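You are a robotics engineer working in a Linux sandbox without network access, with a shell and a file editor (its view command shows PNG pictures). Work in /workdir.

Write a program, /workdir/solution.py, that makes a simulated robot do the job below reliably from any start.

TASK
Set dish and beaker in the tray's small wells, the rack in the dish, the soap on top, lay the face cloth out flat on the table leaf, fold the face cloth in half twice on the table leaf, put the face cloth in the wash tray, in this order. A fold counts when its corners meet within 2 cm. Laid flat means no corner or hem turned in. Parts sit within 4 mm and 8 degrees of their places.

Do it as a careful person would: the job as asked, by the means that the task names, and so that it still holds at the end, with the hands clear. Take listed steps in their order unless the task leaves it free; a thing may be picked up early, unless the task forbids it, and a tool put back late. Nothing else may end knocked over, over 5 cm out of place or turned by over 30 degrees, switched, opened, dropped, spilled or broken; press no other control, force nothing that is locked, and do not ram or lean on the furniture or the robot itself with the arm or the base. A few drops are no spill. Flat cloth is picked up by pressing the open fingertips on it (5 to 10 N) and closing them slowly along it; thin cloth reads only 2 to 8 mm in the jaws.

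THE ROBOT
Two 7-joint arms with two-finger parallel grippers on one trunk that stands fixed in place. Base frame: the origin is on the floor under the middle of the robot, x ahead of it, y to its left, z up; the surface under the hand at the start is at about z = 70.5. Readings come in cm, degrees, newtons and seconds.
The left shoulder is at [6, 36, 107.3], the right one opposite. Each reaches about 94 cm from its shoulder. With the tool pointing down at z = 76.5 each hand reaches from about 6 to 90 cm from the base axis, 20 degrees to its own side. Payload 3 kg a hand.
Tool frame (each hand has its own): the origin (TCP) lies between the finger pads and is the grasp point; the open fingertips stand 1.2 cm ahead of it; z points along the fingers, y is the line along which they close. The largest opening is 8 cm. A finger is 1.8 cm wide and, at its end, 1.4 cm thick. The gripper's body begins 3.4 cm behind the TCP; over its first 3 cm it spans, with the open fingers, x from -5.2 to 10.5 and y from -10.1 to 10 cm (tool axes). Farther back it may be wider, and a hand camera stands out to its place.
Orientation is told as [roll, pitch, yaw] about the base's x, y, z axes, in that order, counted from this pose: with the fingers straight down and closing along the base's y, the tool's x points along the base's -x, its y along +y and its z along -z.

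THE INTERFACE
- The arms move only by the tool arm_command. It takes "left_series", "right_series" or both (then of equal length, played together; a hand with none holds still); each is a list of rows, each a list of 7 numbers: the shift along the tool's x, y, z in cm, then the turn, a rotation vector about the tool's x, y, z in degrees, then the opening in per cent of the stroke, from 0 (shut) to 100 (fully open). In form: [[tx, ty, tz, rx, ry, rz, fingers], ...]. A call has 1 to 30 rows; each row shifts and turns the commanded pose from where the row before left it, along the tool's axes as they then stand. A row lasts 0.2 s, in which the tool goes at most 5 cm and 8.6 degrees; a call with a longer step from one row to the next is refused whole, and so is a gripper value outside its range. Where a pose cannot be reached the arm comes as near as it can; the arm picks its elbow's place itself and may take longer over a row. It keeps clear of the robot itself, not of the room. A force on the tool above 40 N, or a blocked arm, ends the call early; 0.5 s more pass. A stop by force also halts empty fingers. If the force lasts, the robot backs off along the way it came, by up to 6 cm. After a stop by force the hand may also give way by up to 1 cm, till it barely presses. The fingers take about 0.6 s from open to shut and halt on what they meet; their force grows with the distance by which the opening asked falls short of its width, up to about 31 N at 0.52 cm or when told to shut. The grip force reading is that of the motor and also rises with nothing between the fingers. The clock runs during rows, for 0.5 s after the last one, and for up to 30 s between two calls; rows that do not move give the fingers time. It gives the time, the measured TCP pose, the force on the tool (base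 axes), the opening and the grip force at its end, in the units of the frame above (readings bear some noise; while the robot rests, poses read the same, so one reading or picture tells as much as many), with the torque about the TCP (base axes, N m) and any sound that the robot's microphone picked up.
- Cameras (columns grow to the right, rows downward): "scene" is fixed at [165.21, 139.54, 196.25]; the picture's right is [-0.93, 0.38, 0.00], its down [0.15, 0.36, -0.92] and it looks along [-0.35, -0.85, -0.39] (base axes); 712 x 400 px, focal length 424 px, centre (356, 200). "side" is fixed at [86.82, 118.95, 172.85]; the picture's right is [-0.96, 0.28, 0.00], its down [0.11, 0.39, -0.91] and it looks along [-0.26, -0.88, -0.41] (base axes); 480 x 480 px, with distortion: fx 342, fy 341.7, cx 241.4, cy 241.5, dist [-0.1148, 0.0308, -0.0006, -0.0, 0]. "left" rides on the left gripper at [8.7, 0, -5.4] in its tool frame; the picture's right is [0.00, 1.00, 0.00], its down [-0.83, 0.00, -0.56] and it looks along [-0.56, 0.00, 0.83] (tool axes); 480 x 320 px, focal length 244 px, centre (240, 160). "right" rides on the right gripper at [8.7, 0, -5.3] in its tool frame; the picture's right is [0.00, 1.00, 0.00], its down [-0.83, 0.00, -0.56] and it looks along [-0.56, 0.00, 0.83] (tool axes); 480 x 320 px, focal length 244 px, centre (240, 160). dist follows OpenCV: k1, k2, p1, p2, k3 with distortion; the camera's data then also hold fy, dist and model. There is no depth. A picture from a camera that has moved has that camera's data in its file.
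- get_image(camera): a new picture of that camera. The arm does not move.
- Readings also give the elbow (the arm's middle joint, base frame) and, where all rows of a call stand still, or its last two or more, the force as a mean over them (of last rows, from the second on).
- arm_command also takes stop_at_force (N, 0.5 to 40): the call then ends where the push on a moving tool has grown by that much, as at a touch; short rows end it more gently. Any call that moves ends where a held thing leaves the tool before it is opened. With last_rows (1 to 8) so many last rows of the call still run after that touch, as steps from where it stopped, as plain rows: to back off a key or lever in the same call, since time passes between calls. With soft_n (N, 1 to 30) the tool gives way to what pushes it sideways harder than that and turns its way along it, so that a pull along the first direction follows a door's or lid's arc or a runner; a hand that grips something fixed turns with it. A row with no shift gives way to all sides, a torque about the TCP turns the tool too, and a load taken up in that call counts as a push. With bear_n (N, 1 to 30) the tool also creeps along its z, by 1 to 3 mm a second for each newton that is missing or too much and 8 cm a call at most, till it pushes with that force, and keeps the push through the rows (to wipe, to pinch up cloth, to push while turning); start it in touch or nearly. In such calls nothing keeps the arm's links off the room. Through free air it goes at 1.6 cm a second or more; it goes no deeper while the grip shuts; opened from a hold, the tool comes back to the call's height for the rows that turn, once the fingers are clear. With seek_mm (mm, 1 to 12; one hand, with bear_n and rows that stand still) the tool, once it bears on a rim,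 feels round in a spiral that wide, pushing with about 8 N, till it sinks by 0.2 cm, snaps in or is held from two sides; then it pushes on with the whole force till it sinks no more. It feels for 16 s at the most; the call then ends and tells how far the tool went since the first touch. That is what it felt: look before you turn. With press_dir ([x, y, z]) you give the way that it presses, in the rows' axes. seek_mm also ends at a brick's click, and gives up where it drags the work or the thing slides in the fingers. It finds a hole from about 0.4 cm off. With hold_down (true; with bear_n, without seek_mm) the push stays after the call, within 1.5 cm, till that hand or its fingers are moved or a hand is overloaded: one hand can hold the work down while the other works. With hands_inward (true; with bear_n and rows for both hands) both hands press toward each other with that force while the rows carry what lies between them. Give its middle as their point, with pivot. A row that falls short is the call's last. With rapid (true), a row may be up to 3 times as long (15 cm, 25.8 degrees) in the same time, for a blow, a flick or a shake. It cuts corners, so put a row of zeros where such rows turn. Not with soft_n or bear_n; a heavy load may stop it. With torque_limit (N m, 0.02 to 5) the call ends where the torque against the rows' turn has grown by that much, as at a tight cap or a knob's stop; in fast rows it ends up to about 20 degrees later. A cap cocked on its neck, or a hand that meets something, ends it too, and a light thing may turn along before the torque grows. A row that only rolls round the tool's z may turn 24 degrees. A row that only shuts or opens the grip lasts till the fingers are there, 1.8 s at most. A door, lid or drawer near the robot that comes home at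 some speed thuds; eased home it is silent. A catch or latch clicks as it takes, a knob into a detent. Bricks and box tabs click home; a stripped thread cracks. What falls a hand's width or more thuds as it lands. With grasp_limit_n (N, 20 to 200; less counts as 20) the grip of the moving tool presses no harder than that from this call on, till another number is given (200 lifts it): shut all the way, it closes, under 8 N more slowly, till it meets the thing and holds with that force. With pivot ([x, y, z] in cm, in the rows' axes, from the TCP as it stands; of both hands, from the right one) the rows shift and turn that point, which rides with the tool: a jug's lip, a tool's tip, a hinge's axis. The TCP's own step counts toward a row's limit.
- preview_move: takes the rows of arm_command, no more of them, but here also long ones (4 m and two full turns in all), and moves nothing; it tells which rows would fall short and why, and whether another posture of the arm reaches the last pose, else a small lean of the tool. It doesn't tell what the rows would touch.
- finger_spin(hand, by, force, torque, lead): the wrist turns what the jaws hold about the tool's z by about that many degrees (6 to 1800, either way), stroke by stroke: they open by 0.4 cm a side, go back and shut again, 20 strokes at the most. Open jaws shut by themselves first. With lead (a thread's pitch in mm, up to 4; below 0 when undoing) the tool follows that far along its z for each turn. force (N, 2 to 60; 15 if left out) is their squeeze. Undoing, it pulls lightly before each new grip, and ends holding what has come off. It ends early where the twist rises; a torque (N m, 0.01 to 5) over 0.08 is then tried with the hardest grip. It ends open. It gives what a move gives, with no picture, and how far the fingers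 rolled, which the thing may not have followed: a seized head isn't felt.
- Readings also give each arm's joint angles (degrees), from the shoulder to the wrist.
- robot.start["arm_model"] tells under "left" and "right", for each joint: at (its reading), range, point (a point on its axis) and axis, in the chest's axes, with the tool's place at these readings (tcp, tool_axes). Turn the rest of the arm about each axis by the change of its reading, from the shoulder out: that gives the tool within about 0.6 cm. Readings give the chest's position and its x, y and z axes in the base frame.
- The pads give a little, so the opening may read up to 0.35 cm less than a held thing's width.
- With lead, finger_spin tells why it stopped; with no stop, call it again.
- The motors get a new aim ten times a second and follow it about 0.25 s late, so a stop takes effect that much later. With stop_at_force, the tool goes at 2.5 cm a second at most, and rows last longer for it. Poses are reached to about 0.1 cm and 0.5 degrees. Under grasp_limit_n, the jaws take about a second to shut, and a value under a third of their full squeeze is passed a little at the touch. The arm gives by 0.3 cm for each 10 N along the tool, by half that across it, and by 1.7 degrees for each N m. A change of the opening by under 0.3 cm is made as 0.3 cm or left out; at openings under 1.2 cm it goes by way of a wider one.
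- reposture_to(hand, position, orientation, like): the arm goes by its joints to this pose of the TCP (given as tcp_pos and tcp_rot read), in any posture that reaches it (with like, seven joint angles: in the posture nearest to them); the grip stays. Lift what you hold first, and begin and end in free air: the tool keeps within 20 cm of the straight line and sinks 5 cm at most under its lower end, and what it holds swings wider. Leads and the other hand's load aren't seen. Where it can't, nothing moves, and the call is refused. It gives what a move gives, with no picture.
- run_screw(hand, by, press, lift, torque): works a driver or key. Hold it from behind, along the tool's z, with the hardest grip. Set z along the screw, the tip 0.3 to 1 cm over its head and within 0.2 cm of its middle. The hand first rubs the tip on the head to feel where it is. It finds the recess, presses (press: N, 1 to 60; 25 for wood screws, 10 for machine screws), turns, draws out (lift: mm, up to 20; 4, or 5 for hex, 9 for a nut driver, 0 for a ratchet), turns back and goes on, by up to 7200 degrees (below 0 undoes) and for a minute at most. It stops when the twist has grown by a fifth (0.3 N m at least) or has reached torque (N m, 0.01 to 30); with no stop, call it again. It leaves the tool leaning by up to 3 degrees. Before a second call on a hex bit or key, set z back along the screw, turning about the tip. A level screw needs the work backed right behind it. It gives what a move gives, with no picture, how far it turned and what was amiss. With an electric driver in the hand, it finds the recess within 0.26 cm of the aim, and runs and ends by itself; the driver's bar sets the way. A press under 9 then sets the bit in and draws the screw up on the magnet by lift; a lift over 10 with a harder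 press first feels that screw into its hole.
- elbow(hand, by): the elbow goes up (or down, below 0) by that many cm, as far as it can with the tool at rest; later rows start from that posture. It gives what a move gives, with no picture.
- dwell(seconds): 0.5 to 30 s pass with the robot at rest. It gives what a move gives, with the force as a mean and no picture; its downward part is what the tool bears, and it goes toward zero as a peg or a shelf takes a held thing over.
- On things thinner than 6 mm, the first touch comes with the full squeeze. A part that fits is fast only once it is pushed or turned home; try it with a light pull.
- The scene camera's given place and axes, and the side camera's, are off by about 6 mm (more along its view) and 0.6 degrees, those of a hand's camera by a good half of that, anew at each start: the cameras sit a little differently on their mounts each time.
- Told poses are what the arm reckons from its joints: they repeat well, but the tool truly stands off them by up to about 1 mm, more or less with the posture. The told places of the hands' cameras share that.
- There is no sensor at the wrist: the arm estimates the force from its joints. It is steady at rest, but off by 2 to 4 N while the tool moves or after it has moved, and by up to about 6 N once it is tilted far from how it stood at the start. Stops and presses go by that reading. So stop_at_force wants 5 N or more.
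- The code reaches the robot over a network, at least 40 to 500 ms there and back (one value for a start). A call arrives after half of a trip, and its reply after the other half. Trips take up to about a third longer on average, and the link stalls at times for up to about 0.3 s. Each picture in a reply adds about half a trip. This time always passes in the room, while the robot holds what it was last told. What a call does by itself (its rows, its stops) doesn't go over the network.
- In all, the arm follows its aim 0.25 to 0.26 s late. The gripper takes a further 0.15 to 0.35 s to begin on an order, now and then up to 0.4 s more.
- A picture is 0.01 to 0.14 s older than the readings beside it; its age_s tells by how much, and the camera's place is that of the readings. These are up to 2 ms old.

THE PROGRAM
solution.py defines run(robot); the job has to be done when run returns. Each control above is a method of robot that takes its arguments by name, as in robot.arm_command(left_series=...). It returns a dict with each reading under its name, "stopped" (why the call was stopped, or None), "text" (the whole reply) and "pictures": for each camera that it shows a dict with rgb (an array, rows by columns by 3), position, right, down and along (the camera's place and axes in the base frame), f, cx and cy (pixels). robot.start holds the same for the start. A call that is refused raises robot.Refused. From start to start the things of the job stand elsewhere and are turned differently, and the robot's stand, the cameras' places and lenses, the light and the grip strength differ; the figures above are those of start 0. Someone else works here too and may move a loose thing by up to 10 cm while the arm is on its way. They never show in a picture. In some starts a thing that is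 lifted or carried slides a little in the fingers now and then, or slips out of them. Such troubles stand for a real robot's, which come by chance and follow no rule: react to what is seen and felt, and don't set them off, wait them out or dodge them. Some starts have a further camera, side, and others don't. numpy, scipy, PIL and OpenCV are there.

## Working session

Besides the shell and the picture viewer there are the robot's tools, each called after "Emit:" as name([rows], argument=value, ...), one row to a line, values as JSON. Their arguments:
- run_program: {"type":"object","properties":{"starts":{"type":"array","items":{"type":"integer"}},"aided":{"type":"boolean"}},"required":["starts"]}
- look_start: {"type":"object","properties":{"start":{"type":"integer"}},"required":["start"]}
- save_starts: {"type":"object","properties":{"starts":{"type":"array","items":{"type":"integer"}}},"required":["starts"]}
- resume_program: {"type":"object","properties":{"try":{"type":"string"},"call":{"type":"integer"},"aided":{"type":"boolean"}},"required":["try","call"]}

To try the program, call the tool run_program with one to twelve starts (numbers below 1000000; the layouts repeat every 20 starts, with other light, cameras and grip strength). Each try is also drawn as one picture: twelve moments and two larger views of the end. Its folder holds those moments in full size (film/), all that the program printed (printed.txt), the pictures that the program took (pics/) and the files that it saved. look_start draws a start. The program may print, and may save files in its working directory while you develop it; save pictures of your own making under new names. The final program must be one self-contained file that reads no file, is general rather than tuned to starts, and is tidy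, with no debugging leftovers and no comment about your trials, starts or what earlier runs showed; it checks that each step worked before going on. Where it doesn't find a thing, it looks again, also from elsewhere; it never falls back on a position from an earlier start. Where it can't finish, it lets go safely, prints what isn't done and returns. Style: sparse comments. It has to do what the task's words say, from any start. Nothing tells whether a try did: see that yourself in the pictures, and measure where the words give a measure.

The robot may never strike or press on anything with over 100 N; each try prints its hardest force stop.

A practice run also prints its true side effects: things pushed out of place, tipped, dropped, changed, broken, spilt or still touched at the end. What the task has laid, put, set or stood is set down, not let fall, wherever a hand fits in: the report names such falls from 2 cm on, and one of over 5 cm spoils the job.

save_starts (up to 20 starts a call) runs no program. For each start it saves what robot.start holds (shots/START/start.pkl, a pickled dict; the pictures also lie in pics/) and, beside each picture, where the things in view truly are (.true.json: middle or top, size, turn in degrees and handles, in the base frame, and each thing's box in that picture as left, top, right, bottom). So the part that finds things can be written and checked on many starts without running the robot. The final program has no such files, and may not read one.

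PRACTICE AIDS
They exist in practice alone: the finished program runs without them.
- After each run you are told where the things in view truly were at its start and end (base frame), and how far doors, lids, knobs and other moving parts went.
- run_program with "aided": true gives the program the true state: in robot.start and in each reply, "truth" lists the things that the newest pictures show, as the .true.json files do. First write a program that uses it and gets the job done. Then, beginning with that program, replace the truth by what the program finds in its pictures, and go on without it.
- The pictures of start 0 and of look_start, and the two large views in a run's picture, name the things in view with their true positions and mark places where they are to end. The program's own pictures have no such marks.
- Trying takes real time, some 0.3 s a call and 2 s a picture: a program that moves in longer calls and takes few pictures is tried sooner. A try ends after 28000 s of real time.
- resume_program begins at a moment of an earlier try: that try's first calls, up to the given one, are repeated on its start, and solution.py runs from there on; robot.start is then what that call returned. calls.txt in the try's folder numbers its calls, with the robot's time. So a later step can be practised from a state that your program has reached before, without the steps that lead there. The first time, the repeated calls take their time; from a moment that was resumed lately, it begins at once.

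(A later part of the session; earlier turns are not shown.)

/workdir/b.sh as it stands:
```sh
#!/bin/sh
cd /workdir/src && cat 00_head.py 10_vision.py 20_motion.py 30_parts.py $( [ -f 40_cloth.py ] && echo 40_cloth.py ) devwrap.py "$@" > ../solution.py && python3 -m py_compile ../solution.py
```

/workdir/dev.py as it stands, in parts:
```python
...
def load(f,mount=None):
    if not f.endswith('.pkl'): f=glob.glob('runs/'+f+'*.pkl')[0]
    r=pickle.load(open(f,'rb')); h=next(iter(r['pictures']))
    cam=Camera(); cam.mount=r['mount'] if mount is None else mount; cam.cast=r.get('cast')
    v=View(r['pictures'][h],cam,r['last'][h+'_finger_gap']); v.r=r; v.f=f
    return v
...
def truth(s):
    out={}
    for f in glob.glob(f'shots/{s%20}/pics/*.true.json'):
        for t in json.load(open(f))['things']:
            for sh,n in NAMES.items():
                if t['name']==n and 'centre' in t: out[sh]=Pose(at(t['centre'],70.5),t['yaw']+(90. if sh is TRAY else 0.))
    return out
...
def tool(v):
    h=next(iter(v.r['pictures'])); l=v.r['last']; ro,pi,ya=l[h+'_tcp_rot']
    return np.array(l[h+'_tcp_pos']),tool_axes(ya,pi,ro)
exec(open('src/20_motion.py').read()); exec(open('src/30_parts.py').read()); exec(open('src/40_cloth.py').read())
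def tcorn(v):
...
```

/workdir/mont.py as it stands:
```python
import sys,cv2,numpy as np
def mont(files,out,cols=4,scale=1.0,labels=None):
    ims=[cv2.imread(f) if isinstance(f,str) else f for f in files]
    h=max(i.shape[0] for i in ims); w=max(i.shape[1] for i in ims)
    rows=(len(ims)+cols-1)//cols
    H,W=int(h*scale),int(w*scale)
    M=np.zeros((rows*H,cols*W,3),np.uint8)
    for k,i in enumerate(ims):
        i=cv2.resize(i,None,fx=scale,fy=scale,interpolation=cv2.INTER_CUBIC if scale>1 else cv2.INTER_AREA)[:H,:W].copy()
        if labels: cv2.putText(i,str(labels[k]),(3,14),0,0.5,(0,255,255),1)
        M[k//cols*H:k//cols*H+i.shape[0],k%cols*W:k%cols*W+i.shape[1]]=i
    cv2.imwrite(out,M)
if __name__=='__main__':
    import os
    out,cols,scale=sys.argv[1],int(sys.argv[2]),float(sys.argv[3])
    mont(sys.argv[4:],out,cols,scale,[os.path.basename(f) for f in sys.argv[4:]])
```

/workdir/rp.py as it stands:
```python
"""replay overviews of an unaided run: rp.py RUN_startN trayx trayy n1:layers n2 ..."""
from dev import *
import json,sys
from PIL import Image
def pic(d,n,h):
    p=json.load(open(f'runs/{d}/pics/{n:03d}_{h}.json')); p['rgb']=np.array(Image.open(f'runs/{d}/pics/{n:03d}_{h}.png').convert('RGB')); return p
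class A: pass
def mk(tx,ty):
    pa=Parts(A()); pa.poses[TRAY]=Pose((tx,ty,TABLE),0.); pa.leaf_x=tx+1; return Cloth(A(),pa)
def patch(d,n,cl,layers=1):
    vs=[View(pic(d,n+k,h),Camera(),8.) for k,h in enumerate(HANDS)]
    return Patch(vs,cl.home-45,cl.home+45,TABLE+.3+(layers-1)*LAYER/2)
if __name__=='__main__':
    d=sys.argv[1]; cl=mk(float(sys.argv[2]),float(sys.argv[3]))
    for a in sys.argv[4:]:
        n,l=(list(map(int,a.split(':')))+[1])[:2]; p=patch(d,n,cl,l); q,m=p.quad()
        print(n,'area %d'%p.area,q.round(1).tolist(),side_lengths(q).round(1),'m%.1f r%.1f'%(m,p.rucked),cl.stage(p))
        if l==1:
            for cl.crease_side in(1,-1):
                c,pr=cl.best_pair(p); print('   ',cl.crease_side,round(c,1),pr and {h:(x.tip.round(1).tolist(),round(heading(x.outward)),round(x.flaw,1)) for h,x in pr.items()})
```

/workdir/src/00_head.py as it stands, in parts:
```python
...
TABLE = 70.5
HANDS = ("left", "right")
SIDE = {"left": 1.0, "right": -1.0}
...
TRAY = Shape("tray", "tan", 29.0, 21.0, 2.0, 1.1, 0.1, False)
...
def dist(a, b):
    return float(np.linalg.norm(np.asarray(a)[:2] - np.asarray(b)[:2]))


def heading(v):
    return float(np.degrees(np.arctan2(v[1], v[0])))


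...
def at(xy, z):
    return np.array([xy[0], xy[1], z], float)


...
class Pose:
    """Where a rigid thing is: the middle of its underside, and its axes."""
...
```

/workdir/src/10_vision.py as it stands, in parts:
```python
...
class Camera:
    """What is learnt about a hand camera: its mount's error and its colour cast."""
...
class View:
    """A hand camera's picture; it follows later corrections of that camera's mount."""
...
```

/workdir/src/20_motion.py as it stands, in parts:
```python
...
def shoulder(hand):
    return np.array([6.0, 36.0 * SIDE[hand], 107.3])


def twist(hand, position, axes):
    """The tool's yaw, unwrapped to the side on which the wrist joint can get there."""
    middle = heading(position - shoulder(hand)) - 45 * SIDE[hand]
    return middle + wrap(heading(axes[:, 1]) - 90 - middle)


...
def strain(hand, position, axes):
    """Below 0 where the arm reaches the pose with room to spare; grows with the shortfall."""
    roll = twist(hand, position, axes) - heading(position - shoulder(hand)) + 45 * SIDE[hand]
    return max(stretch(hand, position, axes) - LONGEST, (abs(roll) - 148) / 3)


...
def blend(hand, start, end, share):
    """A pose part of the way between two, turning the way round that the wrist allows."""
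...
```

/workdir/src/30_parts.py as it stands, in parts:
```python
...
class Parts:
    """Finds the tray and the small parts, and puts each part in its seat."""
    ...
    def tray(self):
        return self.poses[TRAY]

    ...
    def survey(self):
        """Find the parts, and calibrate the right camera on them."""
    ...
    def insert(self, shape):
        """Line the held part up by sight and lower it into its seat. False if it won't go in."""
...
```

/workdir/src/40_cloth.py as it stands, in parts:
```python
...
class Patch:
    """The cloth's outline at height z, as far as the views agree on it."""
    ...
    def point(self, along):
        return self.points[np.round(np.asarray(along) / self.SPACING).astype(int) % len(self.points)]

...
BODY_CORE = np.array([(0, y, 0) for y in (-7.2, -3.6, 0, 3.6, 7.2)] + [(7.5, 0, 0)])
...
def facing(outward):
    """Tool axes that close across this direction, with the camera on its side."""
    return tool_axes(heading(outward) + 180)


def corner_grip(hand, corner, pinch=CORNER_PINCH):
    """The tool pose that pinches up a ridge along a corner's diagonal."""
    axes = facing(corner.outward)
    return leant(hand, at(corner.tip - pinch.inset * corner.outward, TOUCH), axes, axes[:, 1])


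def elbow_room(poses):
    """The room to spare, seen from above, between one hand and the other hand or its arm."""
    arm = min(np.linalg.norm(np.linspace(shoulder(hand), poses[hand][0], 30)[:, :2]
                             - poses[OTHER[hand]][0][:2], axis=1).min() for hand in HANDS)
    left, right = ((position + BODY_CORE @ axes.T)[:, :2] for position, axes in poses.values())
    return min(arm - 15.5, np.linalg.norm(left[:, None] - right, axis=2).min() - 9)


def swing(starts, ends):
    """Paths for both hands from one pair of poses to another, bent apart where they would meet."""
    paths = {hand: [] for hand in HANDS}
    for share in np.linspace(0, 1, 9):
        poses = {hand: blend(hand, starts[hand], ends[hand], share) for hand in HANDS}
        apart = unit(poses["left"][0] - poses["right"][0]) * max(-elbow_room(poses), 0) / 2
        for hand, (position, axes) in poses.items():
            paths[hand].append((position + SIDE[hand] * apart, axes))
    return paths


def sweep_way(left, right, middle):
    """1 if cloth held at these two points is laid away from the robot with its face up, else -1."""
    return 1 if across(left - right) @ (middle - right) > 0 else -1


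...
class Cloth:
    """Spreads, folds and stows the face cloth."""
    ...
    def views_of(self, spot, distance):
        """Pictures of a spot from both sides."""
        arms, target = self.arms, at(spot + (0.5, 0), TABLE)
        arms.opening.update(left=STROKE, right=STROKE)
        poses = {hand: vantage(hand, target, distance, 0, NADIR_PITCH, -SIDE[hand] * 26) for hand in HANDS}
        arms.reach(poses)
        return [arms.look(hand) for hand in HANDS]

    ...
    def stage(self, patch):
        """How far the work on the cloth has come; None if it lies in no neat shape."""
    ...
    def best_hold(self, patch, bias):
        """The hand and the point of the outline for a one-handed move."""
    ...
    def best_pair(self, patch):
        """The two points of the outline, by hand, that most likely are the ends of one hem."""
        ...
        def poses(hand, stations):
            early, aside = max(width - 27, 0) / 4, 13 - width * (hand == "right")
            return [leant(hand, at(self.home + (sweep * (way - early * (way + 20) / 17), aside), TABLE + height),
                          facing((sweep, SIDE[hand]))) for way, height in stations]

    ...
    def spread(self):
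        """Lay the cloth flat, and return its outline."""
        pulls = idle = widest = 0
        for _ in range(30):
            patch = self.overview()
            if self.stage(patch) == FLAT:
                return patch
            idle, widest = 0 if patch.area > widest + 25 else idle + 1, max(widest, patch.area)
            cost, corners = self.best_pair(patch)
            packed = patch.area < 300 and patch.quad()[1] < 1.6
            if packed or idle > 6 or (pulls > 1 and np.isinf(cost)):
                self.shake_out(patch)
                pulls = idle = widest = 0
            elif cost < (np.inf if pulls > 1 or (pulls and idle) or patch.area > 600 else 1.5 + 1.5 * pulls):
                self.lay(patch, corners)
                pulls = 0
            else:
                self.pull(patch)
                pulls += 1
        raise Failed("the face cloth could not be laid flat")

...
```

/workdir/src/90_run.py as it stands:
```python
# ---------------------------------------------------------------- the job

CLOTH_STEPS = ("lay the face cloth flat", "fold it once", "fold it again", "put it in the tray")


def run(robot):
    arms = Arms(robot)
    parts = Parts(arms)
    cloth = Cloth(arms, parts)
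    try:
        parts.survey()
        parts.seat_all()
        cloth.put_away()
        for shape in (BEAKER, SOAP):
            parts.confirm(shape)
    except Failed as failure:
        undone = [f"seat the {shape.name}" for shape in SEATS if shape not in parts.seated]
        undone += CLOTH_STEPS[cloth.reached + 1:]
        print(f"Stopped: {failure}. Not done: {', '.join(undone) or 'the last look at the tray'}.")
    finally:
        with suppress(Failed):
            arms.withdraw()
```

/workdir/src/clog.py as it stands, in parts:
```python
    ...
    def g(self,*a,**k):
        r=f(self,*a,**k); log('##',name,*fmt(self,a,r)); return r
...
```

```bash
cd /workdir; cut -c1-460 runs/051_start101/log.txt | grep -v "^look" | sed -n 2,40p
```

```text
  t976 move-send 2  ('l', [68.31, 10.61, 100.55], [-26.2, 34.0, -0.4], [-1.8, 0.6, -1.8], 7.95) ('r', [68.31, -17.58, 100.57], [26.0, 33.9, -0.2], [0.3, 0.3, -0.1], 7.95) 
     J ([-9.6, 48.1, 35.3, 67.2, 10.6, 92.4, 27.0], [34.41, 35.99, 123.41]) ([22.1, 42.6, -23.8, 69.4, 43.0, 104.1, 5.7], [32.2, -28.9, 125.5])
## overview n1 area 463 [[61.5, 11.4], [59.8, -18.2], [76.0, -19.3], [76.2, 10.3]] [29.6, 16.2, 29.6, 14.7] misfit 0.4 ruck 11.7 stage None TRUE ([[67.0, -18.7, 71.4], [64.8, 10.0, 71.6], [61.6, 11.7, 70.9], [59.6, -18.2, 70.9]], 0.54)
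## hold right (59.9,-18.2 a89 f0.5)
  t980 move-send 13  ('l', [39.83, 51.88, 99.9], [0.1, -0.2, 0.3], [-1.8, 2.0, -1.0], 7.95) ('r', [61.42, -16.77, 80.03], [0.0, 0.2, 41.7], [-1.1, 1.9, 1.6], 3.31) 
     J ([-42.2, -26.3, 17.6, 155.8, 10.1, 49.6, -32.6], [2.52, 29.51, 139.1]) ([41.5, 34.1, -21.6, 117.6, 22.5, 32.4, -37.7], [26.0, -22.29, 129.2])
## hover True
  t984 move-send 14  ('l', [68.64, 9.9, 101.36], [-25.5, 20.0, 0.0], [-1.9, 0.6, -2.5], 7.95) ('r', [72.51, -18.36, 101.21], [26.1, 27.1, 0.3], [-1.3, 1.4, -0.2], 8.0) 
     J ([-12.9, 38.6, 37.6, 81.7, 8.5, 75.4, 21.7], [31.3, 36.59, 127.9]) ([18.3, 47.2, -21.5, 59.5, 42.3, 102.1, 4.9], [33.9, -30.0, 123.11])
## overview n3 area 461 [[61.6, 11.4], [59.9, -18.2], [76.0, -19.3], [76.2, 10.3]] [29.7, 16.1, 29.6, 14.7] misfit 0.5 ruck 12.0 stage None TRUE ([[67.0, -18.7, 71.4], [64.8, 10.0, 71.6], [61.6, 11.7, 70.9], [59.6, -18.2, 70.9]], 0.54)
## hold left (61.8,11.3 a93 f0.4)
  t988 move-send 13  ('l', [63.27, 9.45, 80.06], [-0.2, -0.4, -50.0], [-2.4, 1.2, 0.2], 3.26) ('r', [39.89, -51.89, 99.88], [0.4, -0.3, -0.1], [-0.9, 3.0, -0.9], 8.0) 
     J ([-4.1, 42.3, 30.1, 106.9, -31.7, 39.2, -5.3], [32.79, 33.68, 125.89]) ([13.4, -31.6, -39.5, 154.8, -24.1, 52.9, -6.6], [-3.6, -43.7, 137.6])
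## hover True
  t991 move-send 13  ('l', [68.73, 9.97, 101.34], [-26.1, 19.8, 0.2], [-0.7, 0.9, -2.5], 7.97) ('r', [72.48, -18.21, 100.91], [25.5, 27.4, 0.1], [-0.2, 0.9, -1.0], 8.0) 
     J ([-12.3, 38.1, 36.4, 82.1, 9.9, 74.9, 21.0], [31.21, 36.51, 128.08]) ([19.8, 48.0, -24.0, 59.2, 43.7, 102.7, 4.7], [34.01, -29.48, 122.89])
## overview n5 area 462 [[61.6, 11.4], [59.9, -18.2], [76.0, -19.3], [76.2, 10.3]] [29.7, 16.2, 29.6, 14.7] misfit 0.4 ruck 12.7 stage None TRUE ([[67.0, -18.7, 71.4], [64.8, 10.0, 71.6], [61.6, 11.7, 70.9], [59.6, -18.2, 70.9]], 0.54)
```

```bash
cd /workdir; cat > /tmp/a.py <<'E'
import sys; sys.path.insert(0,'/workdir'); sys.argv=['x']
exec(open('rp.py').read().split("if __name__")[0])
import os
d='048_start101'
fs=sorted(f[:-4] for f in os.listdir(f'runs/{d}/pics') if f.endswith('png') and not f.startswith('000'))
print(fs[:10])
class FA:
    cameras={h:Camera() for h in HANDS}; k=0
    def inspect(s,h,*a):
        n,hh=fs[s.k].split('_'); s.k+=1; assert hh==h,(n,hh,h); return View(pic(d,int(n),h),s.cameras[h],8.)
fa=FA(); pa=Parts(fa); pa.survey(); print({h:c.mount.round(2) for h,c in fa.cameras.items()},pa.tray.foot)
cl=Cloth(fa,pa); cl.crease_side=1; cl.released=[np.array([73.9,9.5,72]),np.array([73.9,-17,72])]
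for n in (362,377,396,411,425,443,457,487,501,517,536,551,566):
    p=Patch([View(pic(d,n+k,h),fa.cameras[h],8.) for k,h in enumerate(HANDS)],cl.home-40,cl.home+40,TABLE+.3)
    print(n,int(p.area))
    if n<536: continue
    c,pr=cl.best_pair(p); print('  ',round(c,1),{h:(x.tip.round(1).tolist(),round(heading(x.outward)),round(x.flaw,1)) for h,x in pr.items()})
    for name,b in (('pull',lambda hand, point: dist(shoulder(hand), point.tip) / 200),('shake',lambda hand, point: 2 * (hand == "left") + 0.12 * point.tip.sum())):
        h,c=cl.best_hold(p,b); pos,ax=corner_grip(h,c); print('  ',name,h,c.tip.round(1),round(heading(c.outward)),round(c.flaw,1),'twist',round(twist(h,pos,ax)),'strain',round(strain(h,pos,ax),1))
E
python3 /tmp/a.py
```

```text
['002_left', '005_left', '007_left', '010_left', '012_left', '015_left', '018_right', '020_right', '023_left', '025_left']
{'left': array([ 0.31,  0.46,  0.12,  0.4 , -0.12, -0.4 ]), 'right': array([-0.08, -0.37, -0.12, -0.14,  0.05,  0.24])} [59.47214674 31.45034995 70.5       ]
362 269
377 327
396 399
411 428
425 433
443 433
457 436
487 424
501 433
517 363
536 468
   0.5 {'left': ([59.7, -18.1], -139, 0.0), 'right': ([61.6, 11.5], 131, 0.0)}
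   pull right [ 59.7 -18.1] -139 0.0 twist 41 strain -17.1
   shake right [ 59.7 -18.1] -139 0.0 twist 41 strain -17.1
551 468
   0.6 {'left': ([61.6, 11.6], 130, 0.0), 'right': ([59.7, -18.1], -138, 0.0)}
   pull right [ 59.7 -18.1] -138 0.0 twist 42 strain -17.1
   shake right [ 59.7 -18.1] -138 0.0 twist 42 strain -17.1
566 468
   0.5 {'left': ([59.7, -18.1], -139, 0.0), 'right': ([61.6, 11.5], 131, 0.0)}
   pull right [ 59.7 -18.1] -139 0.0 twist 41 strain -17.1
   shake right [ 59.7 -18.1] -139 0.0 twist 41 strain -17.1
```

```bash
cd /workdir
python3 - <<'E'
p='src/40_cloth.py'; s=open(p).read()
old=s[s.index('def elbow_room'):s.index('def swing')]
new='''def elbow_room(poses):
    """The room to spare, seen from above, between the two arms and between the two hands."""
    def gap(left, right):
        return np.linalg.norm(left[:, None, :2] - right[:, :2], axis=2).min()

    arms = (np.linspace(shoulder(hand), position, 30) for hand, (position, _) in poses.items())
    bodies = (position + BODY_CORE @ axes.T for position, axes in poses.values())
    return min(gap(*arms) - 15.5, gap(*bodies) - 9)


'''
open(p,'w').write(s.replace(old,new))
E
cat > pairs.py <<'E'
from dev import *
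import sys,os
from multiprocessing import Pool
class A: pass
def job(f):
    d=os.path.dirname(f); n=int(os.path.basename(f)[1:4]); g=glob.glob(f'{d}/L{n+1:03d}_r_*views_of.pkl')
    if not g: return
    vs=[load(f),load(g[0])]; tray=truth(int(d.split('start')[1]))[TRAY]
    pa=Parts(A()); pa.poses[TRAY]=Pose(tray.foot,0.); pa.leaf_x=tray.foot[0]+1; cl=Cloth(A(),pa)
    p=Patch(vs,cl.home-40,cl.home+40,TABLE+.3)
    if p.area<260 or cl.stage(p) is not None: return
    c,pr=cl.best_pair(p)
    if pr is None: return
    st={h:tool(v) for h,v in zip(HANDS,vs)}; gr={h:corner_grip(h,x) for h,x in pr.items()}
    r1=[elbow_room({h:blend(h,st[h],gr[h],s) for h in HANDS}) for s in np.linspace(0,1,11)]
    sw=sweep_way(gr['left'][0][:2],gr['right'][0][:2],p.middle); w=np.clip(dist(gr['left'][0],gr['right'][0]),19.5,24)
    hang={h:(at(cl.home+(-20*sw,13-w*(h=='right')),TABLE+32),facing((sw,SIDE[h]))) for h in HANDS}
    P=swing(gr,hang); r2=[elbow_room({h:P[h][k] for h in HANDS}) for k in range(9)]
    return d[5:],n,c,min(r1),r1[-1],min(r2),{h:(x.tip.round(0).tolist(),round(heading(x.outward))) for h,x in pr.items()},st,gr,hang
if __name__=='__main__':
    fs=sorted(sum([glob.glob(f'runs/{a}*/L*_l_*views_of.pkl') for a in sys.argv[1:]],[]))
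    R=[r for r in Pool(2).map(job,fs) if r]; pickle.dump(R,open('/tmp/pairs.pkl','wb')); print(len(fs),len(R))
    for r in sorted(R,key=lambda r:min(r[3],r[5]))[:22]: print(r[0],r[1],'c%.1f travel %.1f end %.1f swing %.1f'%r[2:6],r[6])
E
time timeout 570 python3 pairs.py 045 046 047
```

```text
283 138
047_start74 47 c6.2 travel 3.5 end 3.5 swing 0.3 {'left': ([60.0, -1.0], 111), 'right': ([60.0, -23.0], -41)}
046_start68 35 c7.8 travel 1.9 end 3.9 swing 0.3 {'left': ([48.0, 4.0], 128), 'right': ([57.0, -18.0], -97)}
047_start80 34 c7.3 travel 2.6 end 2.6 swing 0.3 {'left': ([58.0, 14.0], 110), 'right': ([61.0, -8.0], -41)}
047_start74 44 c5.5 travel 2.7 end 3.6 swing 0.5 {'left': ([60.0, -15.0], -25), 'right': ([39.0, -24.0], 169)}
047_start80 38 c6.1 travel 1.6 end 3.3 swing 0.9 {'left': ([73.0, 12.0], 72), 'right': ([57.0, -6.0], 168)}
045_start48 65 c6.4 travel 1.5 end 4.5 swing 1.6 {'left': ([68.0, 1.0], 80), 'right': ([54.0, -19.0], -162)}
046_start56 29 c5.5 travel 3.7 end 5.3 swing 1.6 {'left': ([35.0, 14.0], 114), 'right': ([50.0, -5.0], -20)}
047_start76 28 c5.5 travel 3.6 end 5.3 swing 1.6 {'left': ([35.0, 14.0], 113), 'right': ([50.0, -5.0], -20)}
046_start73 26 c2.7 travel 4.0 end 5.5 swing 1.8 {'left': ([37.0, 3.0], 94), 'right': ([40.0, -22.0], -77)}
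047_start72 32 c3.1 travel 4.0 end 5.9 swing 2.2 {'left': ([48.0, 23.0], 96), 'right': ([51.0, -2.0], -71)}
047_start66 27 c2.4 travel 3.8 end 5.9 swing 2.2 {'left': ([55.0, 21.0], 95), 'right': ([54.0, -5.0], -95)}
047_start67 28 c2.5 travel 3.9 end 5.9 swing 2.2 {'left': ([55.0, 16.0], 95), 'right': ([55.0, -10.0], -94)}
045_start46 30 c2.6 travel 3.9 end 5.9 swing 2.3 {'left': ([55.0, 21.0], 96), 'right': ([54.0, -5.0], -95)}
045_start52 26 c3.3 travel 4.2 end 5.9 swing 2.3 {'left': ([50.0, 23.0], 81), 'right': ([51.0, -2.0], -72)}
047_start62 28 c2.4 travel 3.9 end 6.0 swing 2.3 {'left': ([45.0, 21.0], 95), 'right': ([44.0, -5.0], -95)}
045_start47 28 c2.3 travel 3.8 end 6.0 swing 2.3 {'left': ([55.0, 16.0], 95), 'right': ([54.0, -10.0], -94)}
047_start71 34 c3.1 travel 4.0 end 6.0 swing 2.3 {'left': ([45.0, 1.0], 95), 'right': ([44.0, -25.0], -94)}
045_start42 26 c2.0 travel 3.9 end 6.0 swing 2.3 {'left': ([45.0, 21.0], 94), 'right': ([45.0, -5.0], -94)}
046_start73 29 c5.5 travel 4.0 end 6.0 swing 2.4 {'left': ([31.0, 4.0], 83), 'right': ([32.0, -21.0], -136)}
047_start69 34 c0.4 travel 4.0 end 6.1 swing 2.4 {'left': ([56.0, 3.0], 91), 'right': ([54.0, -23.0], -95)}
045_start49 30 c0.1 travel 3.9 end 6.1 swing 2.4 {'left': ([56.0, 3.0], 89), 'right': ([54.0, -23.0], -94)}
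047_start80 31 c4.4 travel 2.9 end 5.1 swing 2.4 {'left': ([52.0, 18.0], 118), 'right': ([49.0, -7.0], -125)}
real	0m36.145s
user	1m2.806s
sys	0m7.609s
```

```bash
cd /workdir; for d in runs/0{06,26,27,39,45,46,47}_start*; do [ -f $d/log.txt ] || continue; awk -v d=$(basename $d) '/left the tool/ && $2 !~ /pinch/ {print d, $1, $2, prev, "|", $0} {if (match($0,/\], [0-9.]+\)/)) prev=substr($0,RSTART+3,RLENGTH-4)}' $d/log.txt | sed -E 's/\| +t[0-9]+ [a-z_-]+ //' | cut -c1-170; done; ls -d runs/0{06,26,27,39,45,46,47}_start* | wc -l
```

```text
006_start4 t154 carry-move 4.13 16  ('l', [57.13, 0.07, 76.81], [0.0, -0.3, -95.3], [-1.8, -0.7, 1.6], 0.0) stopped in row 6 (left hand): the held thing left the tool; th
006_start9 t154 carry-move 4.15 4  ('r', [64.65, -27.65, 76.41], [-0.1, 0.2, 163.2], [1.2, -1.9, -0.7], 3.16) stopped in row 4 (right hand): the held thing left the tool;
006_start9 t181 carry-move 4.32 25  ('r', [65.06, -24.54, 76.33], [-6.6, -0.2, 129.0], [1.1, -2.7, 1.6], 1.05) stopped in row 6 (right hand): the held thing left the tool
026_start28 t123 carry-move 4.51 7  ('r', [59.16, -22.0, 76.24], [-0.3, -0.2, 4.2], [0.8, -0.1, -3.1], 2.9) stopped in row 5 (right hand): the held thing left the tool; t
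027_start21 t246 carry-move 0.43 22  ('l', [59.15, 8.69, 94.3], [1.0, -2.6, -43.9], [0.0, -0.2, -0.3], 0.43) ('r', [60.34, -15.23, 94.23], [-0.7, -0.9, 48.4], [0.7, 0.8, 
039_start26 t430 carry-move 0.5 50  ('r', [55.84, 10.04, 94.93], [-0.1, 0.2, -5.1], [-1.4, 0.7, -1.5], 0.0) stopped in row 14 (right hand): the held thing left the tool; 
039_start27 t1627 carry-move 0.3 13  ('l', [52.63, 10.83, 74.69], [0.3, -0.4, -125.4], [-0.2, -0.3, 1.2], 0.0) stopped in row 3 (left hand): the held thing left the tool;
039_start31 t1312 carry-move 0.35 47  ('r', [48.76, -12.1, 103.34], [0.4, -0.1, 90.1], [1.1, 0.1, 0.6], 0.0) stopped in row 26 (right hand): the held thing left the tool;
039_start34 t157 carry-move 5.79 27  ('l', [46.57, 29.22, 76.36], [0.1, 0.1, 38.5], [0.6, 0.1, 0.7], 0.63) stopped in row 8 (left hand): the held thing left the tool; the
039_start35 t61 carry-move 5.83 9  ('l', [58.33, -0.14, 76.41], [0.1, -0.2, -90.2], [-0.4, -1.8, -0.1], 0.74) stopped in row 1 (left hand): the held thing left the tool; 
039_start35 t95 carry-move 5.77 4  ('l', [59.61, -5.87, 76.29], [-0.2, 0.3, -89.6], [-0.9, -0.6, -0.6], 3.53) stopped in row 4 (left hand): the held thing left the tool; 
045_start40 t170 carry-move 4.54 20  ('l', [60.83, 14.86, 76.31], [0.0, -0.5, -64.5], [0.2, -0.5, 0.2], 0.0) stopped in row 11 (left hand): the held thing left the tool; 
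045_start43 t162 carry-move 4.48 4  ('l', [69.43, -4.7, 76.39], [-0.2, 0.2, 179.6], [-0.4, 1.0, -0.5], 3.53) stopped in row 4 (left hand): the held thing left the tool; t
045_start43 t192 carry-move 4.52 19  ('l', [65.96, 6.09, 76.46], [-0.1, -0.1, -31.3], [0.6, 0.3, -1.3], 0.0) stopped in row 5 (left hand): the held thing left the tool; t
045_start46 t41 carry-move 5.77 11  ('l', [71.56, 29.05, 76.37], [0.0, -0.2, -90.1], [-1.1, -0.7, 0.8], 0.0) stopped in row 7 (left hand): the held thing left the tool; t
045_start50 t138 carry-move 4.18 4  ('l', [50.41, -4.68, 76.42], [0.0, -0.4, -112.0], [0.1, 0.2, -0.6], 3.2) stopped in row 4 (left hand): the held thing left the tool; t
045_start50 t165 carry-move 4.18 4  ('l', [50.38, -4.79, 76.42], [0.3, -0.1, -112.7], [0.0, -0.1, -1.5], 3.18) stopped in row 4 (left hand): the held thing left the tool;
046_start54 t125 carry-move 4.52 18  ('l', [50.01, 18.56, 76.42], [0.2, -0.5, -81.3], [-1.2, 0.5, -0.8], 2.32) stopped in row 8 (left hand): the held thing left the tool;
046_start68 t262 carry-move 0.42 23  ('l', [69.26, 2.36, 96.5], [3.0, -9.5, -73.2], [-0.3, 0.2, -1.0], 0.42) ('r', [64.34, -19.25, 96.43], [0.1, 0.4, 34.7], [-2.0, 0.0, -
047_start69 t259 carry-move 0.61 23  ('l', [73.9, 0.08, 72.78], [2.4, 1.3, -134.7], [-0.6, -0.2, 0.5], 0.0) ('r', [74.0, -27.25, 72.95], [0.1, 0.5, 135.1], [0.4, 0.2, -0.
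047_start70 t162 carry-move 4.49 19  ('l', [46.65, 11.47, 77.17], [-0.5, 0.1, -41.3], [0.9, 1.1, -0.1], 2.71) stopped in row 10 (left hand): the held thing left the tool;
74
```

```bash
cd /workdir; sed -i 's/        for _ in range(30):/        for _ in range(40):/' src/40_cloth.py; sed -i 's/^CAP=40/CAP=55/' src/w1.py; ./b.sh 90_run.py clog.py w1.py; timeout 280 python3 mock.py 2>&1 | head -4; cp solution.py src/sol_052.txt
```

```text
45.5 16.5 pull lay fold_o fold_a stow [23.4 65.7] 194 []
45.5 36.5 pull lay fold_o fold_a stow [23.4 64. ] 194 []
60.5 36.5 pull lay fold_o fold_a stow [31.7 69.7] 195 []
65.5 31.5 pull lay fold_o fold_a stow [31.7 71.1] 195 [('travel', 'reach', 'left')]
```

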